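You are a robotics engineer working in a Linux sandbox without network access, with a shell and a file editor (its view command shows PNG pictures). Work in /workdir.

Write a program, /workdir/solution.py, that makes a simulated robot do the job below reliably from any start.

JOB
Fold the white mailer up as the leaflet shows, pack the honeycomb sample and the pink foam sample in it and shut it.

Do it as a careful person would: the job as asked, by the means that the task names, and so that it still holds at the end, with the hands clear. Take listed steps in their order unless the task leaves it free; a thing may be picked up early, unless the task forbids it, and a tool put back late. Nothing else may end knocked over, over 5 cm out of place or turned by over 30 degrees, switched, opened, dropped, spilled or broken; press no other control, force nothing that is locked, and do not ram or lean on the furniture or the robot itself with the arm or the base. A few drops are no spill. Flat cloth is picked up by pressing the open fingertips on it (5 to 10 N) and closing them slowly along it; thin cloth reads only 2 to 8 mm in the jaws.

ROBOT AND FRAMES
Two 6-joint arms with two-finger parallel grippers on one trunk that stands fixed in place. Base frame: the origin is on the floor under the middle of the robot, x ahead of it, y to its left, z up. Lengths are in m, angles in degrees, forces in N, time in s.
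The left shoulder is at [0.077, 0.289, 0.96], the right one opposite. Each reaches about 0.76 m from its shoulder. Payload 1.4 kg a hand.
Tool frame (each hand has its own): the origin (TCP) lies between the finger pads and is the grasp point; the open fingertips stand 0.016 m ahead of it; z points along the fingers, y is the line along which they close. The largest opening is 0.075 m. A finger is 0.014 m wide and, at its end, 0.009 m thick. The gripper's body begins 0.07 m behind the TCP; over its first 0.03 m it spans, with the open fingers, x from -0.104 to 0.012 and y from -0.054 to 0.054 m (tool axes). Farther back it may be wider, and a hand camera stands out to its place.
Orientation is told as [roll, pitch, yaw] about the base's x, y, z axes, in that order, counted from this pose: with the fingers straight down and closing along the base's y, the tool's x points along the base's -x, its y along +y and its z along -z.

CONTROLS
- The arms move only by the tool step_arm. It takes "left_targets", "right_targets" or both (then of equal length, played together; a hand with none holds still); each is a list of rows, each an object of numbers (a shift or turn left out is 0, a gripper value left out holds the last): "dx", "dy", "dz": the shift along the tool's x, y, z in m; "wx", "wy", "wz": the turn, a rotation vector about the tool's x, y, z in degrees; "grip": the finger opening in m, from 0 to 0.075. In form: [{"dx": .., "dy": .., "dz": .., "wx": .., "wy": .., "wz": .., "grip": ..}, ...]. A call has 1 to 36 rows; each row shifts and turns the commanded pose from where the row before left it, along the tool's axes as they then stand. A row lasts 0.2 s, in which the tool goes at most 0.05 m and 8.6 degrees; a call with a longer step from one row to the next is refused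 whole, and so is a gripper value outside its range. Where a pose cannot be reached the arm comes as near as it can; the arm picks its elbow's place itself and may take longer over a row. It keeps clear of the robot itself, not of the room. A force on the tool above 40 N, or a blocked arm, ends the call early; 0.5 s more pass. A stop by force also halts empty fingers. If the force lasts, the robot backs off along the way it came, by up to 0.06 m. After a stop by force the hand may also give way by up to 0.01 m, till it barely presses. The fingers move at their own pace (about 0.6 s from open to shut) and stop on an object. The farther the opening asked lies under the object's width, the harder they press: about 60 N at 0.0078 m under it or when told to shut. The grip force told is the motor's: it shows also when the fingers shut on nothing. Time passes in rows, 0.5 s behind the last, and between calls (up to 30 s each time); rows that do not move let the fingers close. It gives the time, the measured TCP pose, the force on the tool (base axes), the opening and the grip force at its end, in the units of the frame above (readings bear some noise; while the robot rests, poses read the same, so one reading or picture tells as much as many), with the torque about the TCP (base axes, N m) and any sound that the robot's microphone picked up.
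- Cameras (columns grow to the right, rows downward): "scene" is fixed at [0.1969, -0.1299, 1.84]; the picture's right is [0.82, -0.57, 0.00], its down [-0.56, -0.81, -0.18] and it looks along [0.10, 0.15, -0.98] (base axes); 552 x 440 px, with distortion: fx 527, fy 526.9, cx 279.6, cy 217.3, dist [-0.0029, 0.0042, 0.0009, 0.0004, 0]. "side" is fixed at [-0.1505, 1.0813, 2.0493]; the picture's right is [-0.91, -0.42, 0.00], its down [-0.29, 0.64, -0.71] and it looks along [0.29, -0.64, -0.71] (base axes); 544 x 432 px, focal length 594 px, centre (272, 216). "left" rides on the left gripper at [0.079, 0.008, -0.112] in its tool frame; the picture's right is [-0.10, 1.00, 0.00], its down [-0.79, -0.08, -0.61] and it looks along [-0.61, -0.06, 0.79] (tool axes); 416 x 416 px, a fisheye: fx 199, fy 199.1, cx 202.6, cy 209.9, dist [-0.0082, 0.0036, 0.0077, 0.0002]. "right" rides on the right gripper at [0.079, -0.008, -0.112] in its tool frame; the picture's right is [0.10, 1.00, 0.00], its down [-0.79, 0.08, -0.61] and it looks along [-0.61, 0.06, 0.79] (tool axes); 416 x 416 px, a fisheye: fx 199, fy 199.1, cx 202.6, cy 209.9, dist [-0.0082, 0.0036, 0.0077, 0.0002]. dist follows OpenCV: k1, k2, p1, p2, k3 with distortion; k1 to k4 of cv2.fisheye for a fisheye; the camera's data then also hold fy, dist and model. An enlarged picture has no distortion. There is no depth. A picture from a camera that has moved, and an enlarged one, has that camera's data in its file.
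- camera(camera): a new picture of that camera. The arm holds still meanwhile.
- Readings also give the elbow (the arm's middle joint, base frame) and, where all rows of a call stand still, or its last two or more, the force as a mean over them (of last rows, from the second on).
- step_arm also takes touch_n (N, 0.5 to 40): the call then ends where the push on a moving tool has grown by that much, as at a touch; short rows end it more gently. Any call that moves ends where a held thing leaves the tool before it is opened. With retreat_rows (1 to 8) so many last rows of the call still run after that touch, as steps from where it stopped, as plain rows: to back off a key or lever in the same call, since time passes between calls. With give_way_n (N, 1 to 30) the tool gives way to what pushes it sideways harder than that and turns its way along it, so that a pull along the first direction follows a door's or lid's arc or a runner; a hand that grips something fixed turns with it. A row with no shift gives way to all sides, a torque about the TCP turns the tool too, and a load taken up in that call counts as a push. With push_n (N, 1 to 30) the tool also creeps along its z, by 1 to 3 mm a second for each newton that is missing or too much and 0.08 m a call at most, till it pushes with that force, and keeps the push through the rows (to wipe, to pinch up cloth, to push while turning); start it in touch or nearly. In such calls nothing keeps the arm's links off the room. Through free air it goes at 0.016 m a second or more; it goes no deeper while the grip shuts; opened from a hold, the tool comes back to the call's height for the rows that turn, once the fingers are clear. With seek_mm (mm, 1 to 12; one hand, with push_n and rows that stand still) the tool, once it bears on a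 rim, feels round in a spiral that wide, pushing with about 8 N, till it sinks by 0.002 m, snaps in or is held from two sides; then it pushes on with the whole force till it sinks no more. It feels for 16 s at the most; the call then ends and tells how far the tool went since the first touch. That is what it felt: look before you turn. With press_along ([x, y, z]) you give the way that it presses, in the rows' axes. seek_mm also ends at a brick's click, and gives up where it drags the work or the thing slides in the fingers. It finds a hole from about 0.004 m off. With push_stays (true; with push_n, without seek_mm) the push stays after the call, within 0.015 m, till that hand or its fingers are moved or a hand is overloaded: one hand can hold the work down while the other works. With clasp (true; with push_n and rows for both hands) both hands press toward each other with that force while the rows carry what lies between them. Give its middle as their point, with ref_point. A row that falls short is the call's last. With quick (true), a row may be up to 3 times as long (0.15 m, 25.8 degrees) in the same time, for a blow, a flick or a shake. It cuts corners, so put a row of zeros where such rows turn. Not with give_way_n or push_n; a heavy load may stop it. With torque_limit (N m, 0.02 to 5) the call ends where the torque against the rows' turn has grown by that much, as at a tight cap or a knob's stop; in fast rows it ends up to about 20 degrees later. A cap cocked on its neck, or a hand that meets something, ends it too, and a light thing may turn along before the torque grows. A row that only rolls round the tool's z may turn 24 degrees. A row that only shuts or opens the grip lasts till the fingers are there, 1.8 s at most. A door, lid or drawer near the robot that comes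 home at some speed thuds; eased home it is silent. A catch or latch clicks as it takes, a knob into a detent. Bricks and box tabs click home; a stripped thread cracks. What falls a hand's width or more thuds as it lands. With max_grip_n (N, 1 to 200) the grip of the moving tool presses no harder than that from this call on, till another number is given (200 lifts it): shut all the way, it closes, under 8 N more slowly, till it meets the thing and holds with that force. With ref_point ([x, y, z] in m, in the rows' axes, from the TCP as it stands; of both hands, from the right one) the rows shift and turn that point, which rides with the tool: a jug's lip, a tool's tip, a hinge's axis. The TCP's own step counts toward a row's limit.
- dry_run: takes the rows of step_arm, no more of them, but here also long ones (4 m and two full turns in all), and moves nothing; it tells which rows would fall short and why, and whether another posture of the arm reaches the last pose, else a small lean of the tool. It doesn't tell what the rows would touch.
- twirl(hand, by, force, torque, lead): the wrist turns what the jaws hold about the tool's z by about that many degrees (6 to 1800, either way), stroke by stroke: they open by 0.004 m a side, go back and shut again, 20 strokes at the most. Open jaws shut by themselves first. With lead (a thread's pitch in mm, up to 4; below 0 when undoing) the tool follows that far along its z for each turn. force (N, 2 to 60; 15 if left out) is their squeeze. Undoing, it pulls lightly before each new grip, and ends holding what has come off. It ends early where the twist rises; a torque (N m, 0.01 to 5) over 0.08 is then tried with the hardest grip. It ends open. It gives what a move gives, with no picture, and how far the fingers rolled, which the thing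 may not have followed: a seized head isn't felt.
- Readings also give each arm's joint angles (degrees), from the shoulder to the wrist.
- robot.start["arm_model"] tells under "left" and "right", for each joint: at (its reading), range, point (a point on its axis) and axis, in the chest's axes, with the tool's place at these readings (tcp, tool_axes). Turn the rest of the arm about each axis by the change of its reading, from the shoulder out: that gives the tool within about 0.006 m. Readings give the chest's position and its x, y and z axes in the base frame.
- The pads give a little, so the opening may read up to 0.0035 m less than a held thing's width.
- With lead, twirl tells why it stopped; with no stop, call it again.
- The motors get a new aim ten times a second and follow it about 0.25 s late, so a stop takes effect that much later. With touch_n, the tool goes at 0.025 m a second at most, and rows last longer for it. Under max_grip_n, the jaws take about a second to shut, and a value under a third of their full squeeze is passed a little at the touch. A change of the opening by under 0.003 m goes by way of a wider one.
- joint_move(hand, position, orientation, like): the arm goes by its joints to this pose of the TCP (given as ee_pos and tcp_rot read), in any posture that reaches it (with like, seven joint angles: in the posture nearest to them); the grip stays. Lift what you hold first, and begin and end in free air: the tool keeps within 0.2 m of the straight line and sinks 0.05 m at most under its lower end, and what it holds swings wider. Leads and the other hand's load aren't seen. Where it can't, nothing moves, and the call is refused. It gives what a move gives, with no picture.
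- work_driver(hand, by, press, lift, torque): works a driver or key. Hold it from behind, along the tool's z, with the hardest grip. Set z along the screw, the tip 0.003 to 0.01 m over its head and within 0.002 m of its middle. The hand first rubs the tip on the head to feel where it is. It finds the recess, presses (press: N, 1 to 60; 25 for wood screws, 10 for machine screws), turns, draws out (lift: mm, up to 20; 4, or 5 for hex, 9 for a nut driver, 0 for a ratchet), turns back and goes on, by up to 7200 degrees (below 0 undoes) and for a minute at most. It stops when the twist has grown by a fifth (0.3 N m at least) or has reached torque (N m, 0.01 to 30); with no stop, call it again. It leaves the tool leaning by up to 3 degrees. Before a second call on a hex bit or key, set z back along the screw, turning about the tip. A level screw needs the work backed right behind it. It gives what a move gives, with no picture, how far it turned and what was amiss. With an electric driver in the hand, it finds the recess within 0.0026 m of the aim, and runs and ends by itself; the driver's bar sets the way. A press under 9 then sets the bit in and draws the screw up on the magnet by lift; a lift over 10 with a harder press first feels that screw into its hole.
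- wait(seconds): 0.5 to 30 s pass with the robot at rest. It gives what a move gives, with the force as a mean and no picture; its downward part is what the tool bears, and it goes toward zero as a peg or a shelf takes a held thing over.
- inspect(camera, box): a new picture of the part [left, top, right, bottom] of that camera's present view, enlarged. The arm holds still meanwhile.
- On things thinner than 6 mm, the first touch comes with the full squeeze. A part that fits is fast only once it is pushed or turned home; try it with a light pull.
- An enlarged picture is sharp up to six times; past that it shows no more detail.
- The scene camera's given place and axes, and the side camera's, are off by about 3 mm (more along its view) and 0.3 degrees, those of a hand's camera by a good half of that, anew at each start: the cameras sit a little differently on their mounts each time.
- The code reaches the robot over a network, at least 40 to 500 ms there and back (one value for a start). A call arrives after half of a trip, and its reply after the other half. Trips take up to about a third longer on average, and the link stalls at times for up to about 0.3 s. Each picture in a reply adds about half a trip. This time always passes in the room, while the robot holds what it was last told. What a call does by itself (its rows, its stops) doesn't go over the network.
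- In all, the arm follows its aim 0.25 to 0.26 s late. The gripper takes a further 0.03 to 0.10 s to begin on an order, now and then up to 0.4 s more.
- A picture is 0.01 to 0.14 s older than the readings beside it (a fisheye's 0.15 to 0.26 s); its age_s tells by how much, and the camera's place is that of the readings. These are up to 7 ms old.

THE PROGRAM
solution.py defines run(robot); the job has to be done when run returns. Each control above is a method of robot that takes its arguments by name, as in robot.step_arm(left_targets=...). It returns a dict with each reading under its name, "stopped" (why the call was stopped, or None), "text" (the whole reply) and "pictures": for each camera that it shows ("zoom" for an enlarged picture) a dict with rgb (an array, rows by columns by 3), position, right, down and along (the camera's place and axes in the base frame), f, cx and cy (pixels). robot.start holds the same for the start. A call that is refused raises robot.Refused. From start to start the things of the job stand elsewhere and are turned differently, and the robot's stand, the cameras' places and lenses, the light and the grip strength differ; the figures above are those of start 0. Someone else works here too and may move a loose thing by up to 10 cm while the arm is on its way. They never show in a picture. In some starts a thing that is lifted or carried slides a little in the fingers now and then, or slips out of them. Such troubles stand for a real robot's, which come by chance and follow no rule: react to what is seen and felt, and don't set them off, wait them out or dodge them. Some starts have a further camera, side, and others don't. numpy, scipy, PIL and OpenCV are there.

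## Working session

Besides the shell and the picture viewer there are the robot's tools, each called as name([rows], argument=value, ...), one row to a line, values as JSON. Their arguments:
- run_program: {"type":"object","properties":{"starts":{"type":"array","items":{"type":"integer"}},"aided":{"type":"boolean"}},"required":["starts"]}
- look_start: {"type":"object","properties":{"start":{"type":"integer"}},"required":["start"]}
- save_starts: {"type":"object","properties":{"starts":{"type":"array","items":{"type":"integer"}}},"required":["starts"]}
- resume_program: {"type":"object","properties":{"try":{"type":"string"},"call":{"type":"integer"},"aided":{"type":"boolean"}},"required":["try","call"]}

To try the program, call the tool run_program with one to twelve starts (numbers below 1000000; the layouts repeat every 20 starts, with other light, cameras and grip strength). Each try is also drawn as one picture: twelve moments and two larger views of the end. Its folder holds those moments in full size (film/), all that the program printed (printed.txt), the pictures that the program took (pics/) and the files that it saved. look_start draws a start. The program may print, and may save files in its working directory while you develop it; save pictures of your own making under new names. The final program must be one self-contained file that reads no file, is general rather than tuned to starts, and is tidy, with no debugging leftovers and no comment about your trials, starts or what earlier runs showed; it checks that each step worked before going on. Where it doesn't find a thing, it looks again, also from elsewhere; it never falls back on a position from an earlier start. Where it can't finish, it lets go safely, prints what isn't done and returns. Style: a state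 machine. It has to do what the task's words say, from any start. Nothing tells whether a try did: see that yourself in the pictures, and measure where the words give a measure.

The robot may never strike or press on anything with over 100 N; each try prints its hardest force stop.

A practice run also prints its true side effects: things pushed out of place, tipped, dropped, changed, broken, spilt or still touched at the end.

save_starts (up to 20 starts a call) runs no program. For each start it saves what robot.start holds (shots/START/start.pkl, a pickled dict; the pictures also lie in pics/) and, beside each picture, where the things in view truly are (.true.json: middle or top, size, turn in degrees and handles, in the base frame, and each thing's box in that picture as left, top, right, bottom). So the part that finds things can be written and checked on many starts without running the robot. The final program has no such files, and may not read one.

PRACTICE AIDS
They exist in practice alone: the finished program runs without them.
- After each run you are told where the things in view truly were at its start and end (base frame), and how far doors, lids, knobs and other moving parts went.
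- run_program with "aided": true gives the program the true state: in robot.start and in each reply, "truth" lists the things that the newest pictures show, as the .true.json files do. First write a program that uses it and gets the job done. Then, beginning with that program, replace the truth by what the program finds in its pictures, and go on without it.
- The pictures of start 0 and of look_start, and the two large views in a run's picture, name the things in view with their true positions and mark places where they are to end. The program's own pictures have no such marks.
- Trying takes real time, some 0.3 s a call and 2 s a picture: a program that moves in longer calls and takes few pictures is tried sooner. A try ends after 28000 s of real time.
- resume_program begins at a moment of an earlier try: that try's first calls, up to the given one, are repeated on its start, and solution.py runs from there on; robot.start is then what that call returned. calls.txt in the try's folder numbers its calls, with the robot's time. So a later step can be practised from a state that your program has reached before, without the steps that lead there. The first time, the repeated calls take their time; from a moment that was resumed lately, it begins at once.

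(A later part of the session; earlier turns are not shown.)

```bash
cd /workdir; ls runs | tail -20; ALL=1 W=210 ./lg '063_start5*' 'fold_side left' 'fold_side right' | head -60
```

```text
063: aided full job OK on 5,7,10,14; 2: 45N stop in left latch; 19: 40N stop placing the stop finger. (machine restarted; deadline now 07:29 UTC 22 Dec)
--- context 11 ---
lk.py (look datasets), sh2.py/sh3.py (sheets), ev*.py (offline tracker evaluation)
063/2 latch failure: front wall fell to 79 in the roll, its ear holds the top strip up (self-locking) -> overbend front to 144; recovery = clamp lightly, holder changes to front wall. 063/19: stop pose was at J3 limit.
054_start19
055_start19
056_start19
057_start19
058_start19
059_start19
060_start19
061_start17
061_start19
061_start8
062_start10
062_start19
062_start2
062_start5
063_start10
063_start14
063_start19
063_start2
063_start5
063_start7
===== 224 fold_side left t=510
225 fold_side r[163 114 151] e[0 3 -1] r1 f0 g54.8/0 LBE=85 ba=68 LFE=88 fr=83 RBE=84 RFE=85 | [0.1 0.2] 0.1
226 fold_side r[69 89 98] e[-1 0 1] r0 f0 g54.8/0 LBE=85 ba=68 LFE=88 fr=83 RBE=84 RFE=85 | [0. 0.1] 0.0
227 fold_side r[67 93 100] e[-4 3 3] r1 f0 g2.3/53 LBE=85 ba=68 li=3 LFE=88 fr=83 RBE=84 RFE=85 | [-1.2 1.6] -0.5
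228 fold_side r[71 51 107] e[1 0 2] r1 f4 g2.3/53 LBE=85 ba=87 li=2 LFE=88 fr=83 RBE=84 RFE=85 | [3.4 -2.5] 0.1
229 fold_side r[71 50 104] e[1 -1 -1] r1 f9 g2.3/53 LBE=85 ba=87 li=2 LFE=88 fr=83 RBE=84 RFE=85 | [3.5 -2.6] 0.1
233 LOOK [381.  184.6 -84.7] fr=83 ba=87 li=2 LFE=88 LBE=85 RFE=85 RBE=84
234 meet_edge l[-235 -21 16] e[-1 2 0] r1 f0 g0.0/36 LBE=85 ba=87 li=2 LFE=88 fr=83 RBE=84 RFE=85 | [-0. 0.1] -0.0
235 meet_edge l[-235 -20 6] e[-1 2 1] r1 f0 g0.0/36 LBE=85 ba=87 li=2 LFE=88 fr=83 RBE=84 RFE=85 | [-0. 0.1] -0.0
238 meet_edge l[-235 -22 -1] e[-1 0 0] r0 f4 g0.0/36 LBE=85 ba=87 li=2 LFE=88 fr=83 RBE=83 RFE=85 | [-0. 0.2] 0.0
239 meet_edge l[-233 -23 -2] e[0 -1 -1] r1 f5 g0.0/36 LBE=85 ba=87 li=2 LFE=88 fr=83 RBE=83 RFE=85 | [-0. 0.2] 0.0
240 meet_edge l[-232 -22 -2] e[-1 1 0] r0 f5 g0.0/35 LBE=85 ba=87 li=2 LFE=88 fr=83 RBE=83 RFE=85 | [-0. 0.2] 0.0
241 meet_edge l[-227 -22 -1] e[3 1 0] r0 f5 g0.0/36 LBE=85 ba=87 li=2 LFE=88 fr=83 RBE=83 RFE=85 | [-0. 0.2] 0.0
242 meet_edge l[-227 -22 -1] e[-2 0 0] r0 f5 g0.0/36 LBE=85 ba=87 li=2 LFE=88 fr=83 RBE=83 RFE=85 | [-0. 0.2] 0.0
243 lift_by_edge l[-99 -28 117] e[2 -6 -5] r2 f3 g0.0/36 LBE=89 ba=88 LO=88 LT=7 li=2 LI=6 LFE=89 fr=83 RBE=83 RFE=85 | [0.2 0.2] 0.3
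244 lift_by_edge l[-197 -21 80] e[-1 2 0] r0 f0 g0.0/36 LBE=85 ba=88 LO=43 li=2 LFE=88 fr=83 RBE=83 RFE=85 | [0.2 0. ] 0.1
245 fold_side l[-218 -22 87] e[1 0 0] r0 f0 g0.0/36 LBE=85 ba=88 LO=43 li=2 LFE=88 fr=83 RBE=83 RFE=85 | [-0. -0.] 0.1
249 LOOK [381.  184.6 -84.6] fr=83 ba=88 li=2 LFE=88 LBE=85 LO=43 RFE=85 RBE=83
250 roll_inner_w l[-117 -11 89] e[-3 -1 -3] r1 f0 g0.0/36 LBE=89 ba=88 LO=83 LT=2 li=2 LFE=88 fr=83 RBE=83 RFE=85 | [0. 0.4] 0.1
251 roll_inner_w l[-91 -10 52] e[4 0 1] r1 f4 g41.8/1 LBE=90 ba=88 LO=90 LT=90 li=2 LI=27 LFE=90 fr=83 RBE=83 RFE=85 | [0.1 0. ] 0.1
252 waited LBE=89 ba=88 LO=88 LT=93 li=2 LI=27 LFE=89 fr=84 RBE=83 RFE=85 | [-0.1 -0.2] -0.1
253 latch l[-86 -5 28] e[5 7 4] r2 f2 g33.7/0 LBE=89 ba=88 LO=88 LT=95 li=2 LI=51 LFE=89 fr=85 RBE=83 RFE=85 | [-0.6 -0.1] -0.0
254 latch l[-87 -4 28] e[8 7 4] r2 f0 g33.7/0 LBE=89 ba=88 LO=88 LT=95 li=2 LI=52 LFE=89 fr=85 RBE=83 RFE=85 | [-0.6 -0.1] -0.0
255 latch l[-94 -5 29] e[1 7 5] r1 f0 g9.4/10 LBE=90 ba=88 LO=90 LT=69 li=2 LI=109 LFE=90 fr=83 RBE=83 RFE=85 | [0. -0.1] 0.0
256 latch l[-94 -5 28] e[1 7 6] r1 f5 g9.4/10 LBE=90 ba=88 LO=90 LT=69 li=2 LI=109 LFE=90 fr=83 RBE=83 RFE=85 | [0.1 -0.1] 0.1
257 latch l[-94 -5 26] e[1 7 6] r1 f9 g9.5/10 LBE=90 ba=88 LO=90 LT=69 li=2 LI=109 LFE=90 fr=83 RBE=83 RFE=85 | [0.1 -0.2] 0.0
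   ! 258 ['heard: click']
258 latch l[-95 -4 22] e[0 8 4] r1 f13 g9.3/9 LBE=89 ba=88 LO=90 LT=82 li=2 LI=98 LFE=89 fr=83 RBE=83 RFE=85 | [-0.2 -0.3] -0.1
259 latch l[-94 -4 23] e[1 8 4] r1 f3 g9.7/8 LBE=89 ba=88 LO=90 LT=82 li=2 LI=98 LFE=89 fr=83 RBE=83 RFE=85 | [-0.1 -0.1] -0.1
260 latch l[-94 -8 22] e[1 5 2] r1 f0 g22.5/0 LBE=89 ba=88 LO=90 LT=82 li=2 LI=98 LFE=89 fr=83 RBE=83 RFE=85 | [-0.1 -0.1] -0.1
261 latch l[-95 -8 25] e[0 4 1] r1 f0 g22.5/0 LBE=89 ba=88 LO=90 LT=82 li=2 LI=98 LFE=89 fr=83 RBE=83 RFE=85 | [-0.1 -0.1] -0.1
262 let_go l[-95 -8 24] e[0 4 0] r0 f0 g40.1/0 LBE=89 ba=88 LO=90 LT=82 li=2 LI=98 LFE=89 fr=83 RBE=83 RFE=85 | [-0.1 -0.1] -0.1
263 let_go l[-94 -43 87] e[1 2 1] r0 f0 g40.1/0 LBE=89 ba=88 LO=90 LT=82 li=2 LI=98 LFE=89 fr=83 RBE=83 RFE=85 | [-0.1 -0.1] -0.1
264 home l[-230 -10 131] e[-1 1 1] r0 f0 g0.0/38 LBE=89 ba=88 LO=90 LT=82 li=2 LI=98 LFE=89 fr=83 RBE=83 RFE=85 | [-0.2 -0. ] -0.1
265 let_go r[67 54 107] e[1 0 2] r0 f0 g50.1/0 LBE=89 ba=88 LO=90 LT=82 LI=98 LFE=89 fr=83 RBE=83 RFE=85 | [-0.3 -0.1] -0.0
266 let_go r[161 55 164] e[1 1 1] r0 f0 g50.1/0 LBE=89 ba=88 LO=90 LT=82 LI=98 LFE=89 fr=83 RBE=83 RFE=85 | [-0.4 -0.1] 0.0
267 home r[230 -8 131] e[0 2 1] r0 f0 g0.2/39 LBE=89 ba=88 LO=90 LT=82 LI=97 LFE=89 fr=83 RBE=83 RFE=85 | [-0.3 -0.1] 0.0
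271 LOOK [380.9 184.9 -84.6] fr=83 ba=88 LFE=89 LBE=89 LO=90 LT=82 LI=97 RFE=85 RBE=83
===== 273 fold_side left t=606
===== 273 fold_side right t=606
```

```bash
cd /workdir && ALL=1 W=210 ./lg '063_start2*' 'fold_side left' 'zzz' | head -70
```

```text
===== 228 fold_side left t=556
229 fold_side r[161 115 147] e[-3 3 -4] r1 f0 g54.6/0 LBE=86 LFE=81 RFE=89 fr=82 RBE=84 ba=68 | [0.1 0.1] -0.0
230 fold_side r[68 93 98] e[-2 3 1] r1 f0 g54.6/0 LBE=86 LFE=81 RFE=89 fr=82 RBE=84 ba=68 | [0.1 0.1] -0.0
231 fold_side r[67 95 96] e[-3 5 -1] r1 f0 g2.3/60 LBE=86 LFE=81 RFE=89 fr=82 RBE=84 ba=68 li=2 | [-1.5 0.7] -1.0
232 fold_side r[70 55 105] e[0 4 0] r0 f4 g2.3/60 LBE=86 LFE=81 RFE=89 fr=82 RBE=84 ba=88 li=2 | [2. 1.2] -0.3
233 fold_side r[71 54 102] e[1 2 -3] r0 f9 g2.3/60 LBE=86 LFE=81 RFE=89 fr=82 RBE=84 ba=88 li=2 | [2. 1.2] -0.4
237 LOOK [383.7 185.2 -84.9] fr=82 ba=88 li=2 LFE=81 LBE=86 RFE=89 RBE=84
238 meet_edge l[-233 -24 16] e[1 -2 0] r0 f0 g0.0/41 LBE=86 LFE=81 RFE=89 fr=82 RBE=84 ba=88 li=2 | [-0.3 0. ] -0.1
239 meet_edge l[-235 -22 6] e[0 0 1] r0 f0 g0.0/41 LBE=86 LFE=81 RFE=89 fr=82 RBE=84 ba=88 li=2 | [-0.3 0. ] -0.1
242 meet_edge l[-235 -20 -1] e[-1 2 0] r0 f4 g0.0/41 LBE=86 LFE=81 RFE=89 fr=82 RBE=84 ba=88 li=2 | [-0.3 -0.2] -0.2
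243 meet_edge l[-233 -21 -1] e[0 -1 0] r0 f5 g0.0/41 LBE=86 LFE=81 RFE=89 fr=82 RBE=84 ba=88 li=2 | [-0.3 -0.1] -0.2
244 meet_edge l[-233 -21 -2] e[-2 0 -1] r0 f5 g0.0/41 LBE=86 LFE=81 RFE=89 fr=82 RBE=84 ba=88 li=2 | [-0.3 -0.1] -0.2
245 meet_edge l[-231 -20 -1] e[0 0 0] r0 f7 g0.0/41 LBE=85 LFE=81 RFE=89 fr=82 RBE=84 ba=88 li=2 | [-0.4 -0.1] -0.2
246 meet_edge l[-226 -22 -1] e[3 -2 0] r1 f7 g0.0/41 LBE=85 LFE=81 RFE=89 fr=82 RBE=84 ba=89 li=2 | [0.5 0.8] 0.4
247 meet_edge l[-226 -22 -1] e[-1 0 0] r0 f7 g0.0/41 LBE=85 LFE=81 RFE=89 fr=82 RBE=84 ba=90 | [0.9 1.1] 0.6
248 lift_by_edge l[-100 -24 117] e[0 -2 -5] r1 f3 g0.0/41 LI=7 LT=8 LO=87 LBE=89 LFE=89 RFE=89 fr=82 RBE=84 ba=90 | [1. 0.5] 0.6
249 lift_by_edge l[-196 -18 81] e[0 4 2] r0 f0 g0.0/41 LO=43 LBE=86 LFE=81 RFE=89 fr=82 RBE=84 ba=89 | [0.6 0.3] 0.3
250 fold_side l[-217 -21 86] e[1 1 -1] r0 f0 g0.0/41 LO=42 LBE=86 LFE=81 RFE=89 fr=82 RBE=84 ba=89 | [0.6 0.5] 0.5
254 LOOK [384.7 184.7 -84.6] fr=82 ba=89 LFE=81 LBE=86 LO=42 RFE=89 RBE=84
255 roll_inner_w l[-117 -9 89] e[-3 1 -3] r1 f0 g0.0/41 LI=2 LT=2 LO=84 LBE=89 LFE=88 RFE=89 fr=82 RBE=84 ba=90 | [-0.1 -0.3] -0.0
256 roll_inner_w l[-93 -11 50] e[1 -1 -1] r0 f4 g42.6/1 LI=69 LT=60 LO=86 LBE=89 LFE=88 RFE=89 fr=79 RBE=84 ba=90 | [-0. -0.2] 0.1
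257 waited LI=69 LT=60 LO=86 LBE=89 LFE=88 RFE=89 fr=79 RBE=84 ba=90 | [-0.4 -0.7] -0.1
258 latch l[-87 -6 28] e[4 5 4] r1 f2 g34.2/0 LI=88 LT=62 LO=88 LBE=89 LFE=89 RFE=89 fr=79 RBE=84 ba=90 | [-0.6 -0.9] -0.0
259 latch l[-87 -6 27] e[8 6 3] r2 f0 g34.3/0 LI=88 LT=62 LO=88 LBE=89 LFE=89 RFE=89 fr=79 RBE=84 ba=90 | [-0.6 -0.8] -0.0
   ! 260 ['stopped in row 4 (left hand): the held thing left the tool; the commanded pose is now the measured one']
263 latch l[-95 -7 26] e[0 5 2] r1 f0 g8.9/6 LI=119 LT=60 LO=90 LBE=90 LFE=90 RFE=89 fr=80 RBE=84 ba=90 | [0.1 -1.7] 0.2
264 latch l[-95 -6 24] e[0 5 2] r1 f5 g9.1/7 LI=119 LT=61 LO=90 LBE=90 LFE=90 RFE=89 fr=80 RBE=84 ba=90 | [0. -1.6] 0.2
265 latch l[-96 -6 22] e[-1 6 2] r1 f9 g9.1/7 LI=119 LT=61 LO=90 LBE=90 LFE=90 RFE=89 fr=80 RBE=84 ba=90 | [0. -1.6] 0.2
266 latch l[-96 -5 19] e[-1 7 1] r1 f13 g9.1/8 LI=119 LT=61 LO=90 LBE=90 LFE=90 RFE=89 fr=80 RBE=84 ba=90 | [0. -1.6] 0.2
267 latch l[-96 -4 15] e[-1 8 0] r1 f15 g9.1/8 LI=118 LT=61 LO=90 LBE=90 LFE=90 RFE=89 fr=80 RBE=84 ba=90 | [0. -1.6] 0.2
268 latch l[-95 -5 15] e[0 6 -4] r0 f3 g9.0/7 LI=118 LT=61 LO=90 LBE=90 LFE=90 RFE=89 fr=80 RBE=84 ba=90 | [-0.2 -3.7] 0.1
269 latch l[-94 -6 19] e[1 6 -1] r0 f0 g21.9/0 LI=114 LT=56 LO=90 LBE=90 LFE=89 RFE=89 fr=80 RBE=84 ba=89 | [-0.4 -3.5] -0.2
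270 latch l[-94 -7 22] e[1 5 -2] r1 f0 g21.9/0 LI=114 LT=55 LO=90 LBE=90 LFE=89 RFE=89 fr=80 RBE=84 ba=89 | [-0.4 -3.5] -0.0
271 latch l[-96 -7 23] e[-1 4 -2] r0 f0 g8.5/25 LI=121 LT=59 LO=90 LBE=90 LFE=90 RFE=89 fr=80 RBE=84 ba=89 | [-0.3 -3.6] 0.1
272 latch l[-95 -7 21] e[0 5 -1] r0 f5 g9.3/2 LI=119 LT=60 LO=90 LBE=90 LFE=90 RFE=89 fr=80 RBE=84 ba=89 | [-0.3 -3.6] 0.1
273 latch l[-96 -6 17] e[-1 5 -3] r0 f9 g9.1/2 LI=119 LT=60 LO=90 LBE=90 LFE=90 RFE=89 fr=80 RBE=84 ba=89 | [-0.3 -3.6] 0.1
274 latch l[-96 -6 14] e[-1 6 -4] r1 f13 g9.1/2 LI=119 LT=61 LO=90 LBE=90 LFE=90 RFE=89 fr=80 RBE=84 ba=89 | [-0.3 -3.6] 0.1
275 latch l[-96 -6 10] e[-1 5 -5] r1 f15 g9.1/2 LI=119 LT=61 LO=90 LBE=90 LFE=90 RFE=89 fr=80 RBE=84 ba=89 | [-0.3 -3.6] 0.1
276 latch l[-95 -9 13] e[0 3 -6] r1 f3 g9.1/1 LI=119 LT=61 LO=90 LBE=90 LFE=90 RFE=89 fr=80 RBE=84 ba=89 li=4 ba=3 | [-0.4 -6.7] 0.2
277 latch l[-93 -8 17] e[2 4 -3] r1 f0 g22.3/0 LI=114 LT=55 LO=90 LBE=90 LFE=89 RFE=89 fr=80 RBE=84 ba=87 li=3 | [-0.4 -7.1] 0.1
278 latch l[-93 -8 22] e[2 4 -2] r1 f0 g22.3/1 LI=114 LT=54 LO=90 LBE=90 LFE=89 RFE=89 fr=80 RBE=84 ba=87 li=3 | [-0.5 -6.6] 0.1
279 latch l[-95 -8 22] e[1 3 -2] r1 f0 g8.3/12 LI=120 LT=59 LO=90 LBE=90 LFE=90 RFE=89 fr=80 RBE=84 ba=87 li=3 | [-0.4 -6.6] 0.2
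280 latch l[-96 -8 22] e[-1 4 0] r0 f5 g8.3/13 LI=120 LT=60 LO=90 LBE=90 LFE=90 RFE=89 fr=80 RBE=84 ba=87 li=3 | [-0.4 -6.7] 0.3
281 latch l[-97 -8 21] e[-1 4 1] r0 f9 g8.3/13 LI=119 LT=60 LO=90 LBE=90 LFE=90 RFE=89 fr=80 RBE=84 ba=87 li=3 | [-0.4 -6.7] 0.3
282 latch l[-97 -8 20] e[-1 4 2] r0 f13 g8.9/14 LI=119 LT=61 LO=90 LBE=90 LFE=90 RFE=89 fr=80 RBE=84 ba=87 li=3 | [-0.4 -6.6] 0.2
283 latch l[-97 -6 17] e[-2 6 2] r1 f15 g9.0/14 LI=118 LT=61 LO=90 LBE=90 LFE=90 RFE=89 fr=80 RBE=84 ba=87 li=3 | [-0.4 -6.6] 0.2
284 latch l[-95 -6 17] e[0 6 -2] r0 f3 g8.7/14 LI=118 LT=61 LO=90 LBE=90 LFE=90 RFE=89 fr=80 RBE=84 ba=87 li=3 | [-0.4 -6.6] 0.2
285 latch l[-94 -7 19] e[1 5 -1] r0 f0 g21.8/1 LI=114 LT=56 LO=90 LBE=90 LFE=89 RFE=89 fr=80 RBE=84 ba=87 li=3 | [-0.4 -6.8] 0.1
286 latch l[-93 -7 23] e[2 5 -1] r1 f0 g21.8/0 LI=113 LT=54 LO=90 LBE=89 LFE=89 RFE=89 fr=80 RBE=84 ba=87 li=3 | [-0.5 -6.8] 0.1
287 let_go l[-92 -7 24] e[3 4 -1] r1 f0 g39.8/0 LI=105 LT=51 LO=89 LBE=89 LFE=89 RFE=89 fr=80 RBE=84 ba=87 li=3 | [-0.5 -6.7] 0.0
288 let_go l[-94 -40 87] e[1 4 1] r1 f0 g39.8/0 LI=71 LT=36 LO=52 LBE=86 LFE=81 RFE=89 fr=80 RBE=84 ba=87 li=3 | [-0.5 -6.7] 0.0
289 home l[-232 -9 130] e[-2 1 0] r1 f0 g0.3/46 LI=71 LT=36 LO=52 LBE=86 LFE=81 RFE=89 fr=80 RBE=84 ba=87 li=3 | [-0.5 -6.6] 0.1
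290 let_go r[69 50 103] e[1 0 -2] r0 f0 g50.1/0 LI=71 LT=36 LO=52 LBE=86 LFE=81 RFE=89 fr=80 RBE=84 ba=81 | [-0.6 -6.6] 0.1
291 let_go r[163 51 165] e[2 2 2] r0 f0 g50.1/0 LI=71 LT=36 LO=52 LBE=86 LFE=81 RFE=89 fr=80 RBE=84 ba=81 | [-0. -7.6] -0.4
292 home r[228 -9 131] e[-3 1 1] r0 f0 g0.0/46 LI=71 LT=36 LO=52 LBE=86 LFE=81 RFE=89 fr=80 RBE=84 ba=81 | [-0.1 -7.5] -0.4
296 LOOK [377.2 184.1 -85. ] fr=80 ba=81 LFE=81 LBE=86 LO=52 LT=36 LI=71 RFE=89 RBE=84
===== 298 fold_side left t=697
299 fold_side r[163 76 161] e[-1 0 0] r0 f0 g55.1/0 LI=71 LT=36 LO=52 LBE=86 LFE=81 RFE=89 fr=80 RBE=84 ba=81 | [0. 0.] 0.0
300 fold_side r[69 66 103] e[-1 -1 -1] r0 f0 g55.1/0 LI=71 LT=36 LO=52 LBE=86 LFE=81 RFE=89 fr=80 RBE=84 ba=81 | [0. -0.1] -0.0
301 fold_side r[69 67 103] e[-1 0 -1] r0 f0 g2.3/60 LI=71 LT=36 LO=52 LBE=86 LFE=81 RFE=89 fr=80 RBE=84 ba=81 | [0.1 -2. ] -0.0
302 fold_side r[71 51 103] e[1 -1 -2] r1 f4 g2.3/60 LI=71 LT=35 LO=52 LBE=86 LFE=81 RFE=89 fr=80 RBE=84 ba=88 | [1.9 -3.5] -0.2
303 fold_side r[72 50 101] e[2 -2 -4] r1 f9 g2.3/60 LI=71 LT=35 LO=52 LBE=86 LFE=81 RFE=89 fr=80 RBE=84 ba=88 | [1.9 -3.5] -0.2
307 LOOK [373.8 182.  -85.2] fr=80 ba=88 LFE=81 LBE=86 LO=52 LT=35 LI=71 RFE=89 RBE=84
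308 roll_inner_w l[-118 -9 91] e[-4 1 -1] r1 f0 g0.3/46 LI=71 LT=35 LO=52 LBE=86 LFE=81 RFE=89 fr=80 RBE=84 ba=88 li=2 | [-0.1 0. ] 0.0
309 roll_inner_w l[-94 -13 63] e[1 -3 12] r1 f4 g41.9/0 LI=77 LT=39 LO=64 LBE=86 LFE=95 RFE=89 fr=81 RBE=84 ba=88 li=2 | [-0.1 0.1] -0.1
310 waited LI=77 LT=40 LO=63 LBE=86 LFE=95 RFE=89 fr=82 RBE=84 ba=88 li=2 | [-0.1 0.5] -0.2
   ! 311 ['stopped in row 7 (left hand): the force on the tool passed its limit at 45 N (the readings are from after the stop); the commanded pose is now the m
311 latch l[-92 -9 66] e[-1 3 41] r1 f2 g33.9/0 LI=77 LT=40 LO=64 LBE=86 LFE=96 RFE=89 fr=83 RBE=84 ba=88 li=2 | [-0.2 0.8] -0.3
TROUBLE stopped in row 7 (left hand): the force on the tool passed its limit at 45 N (the readings are from after the stop); the commanded pose is now the measured one
```

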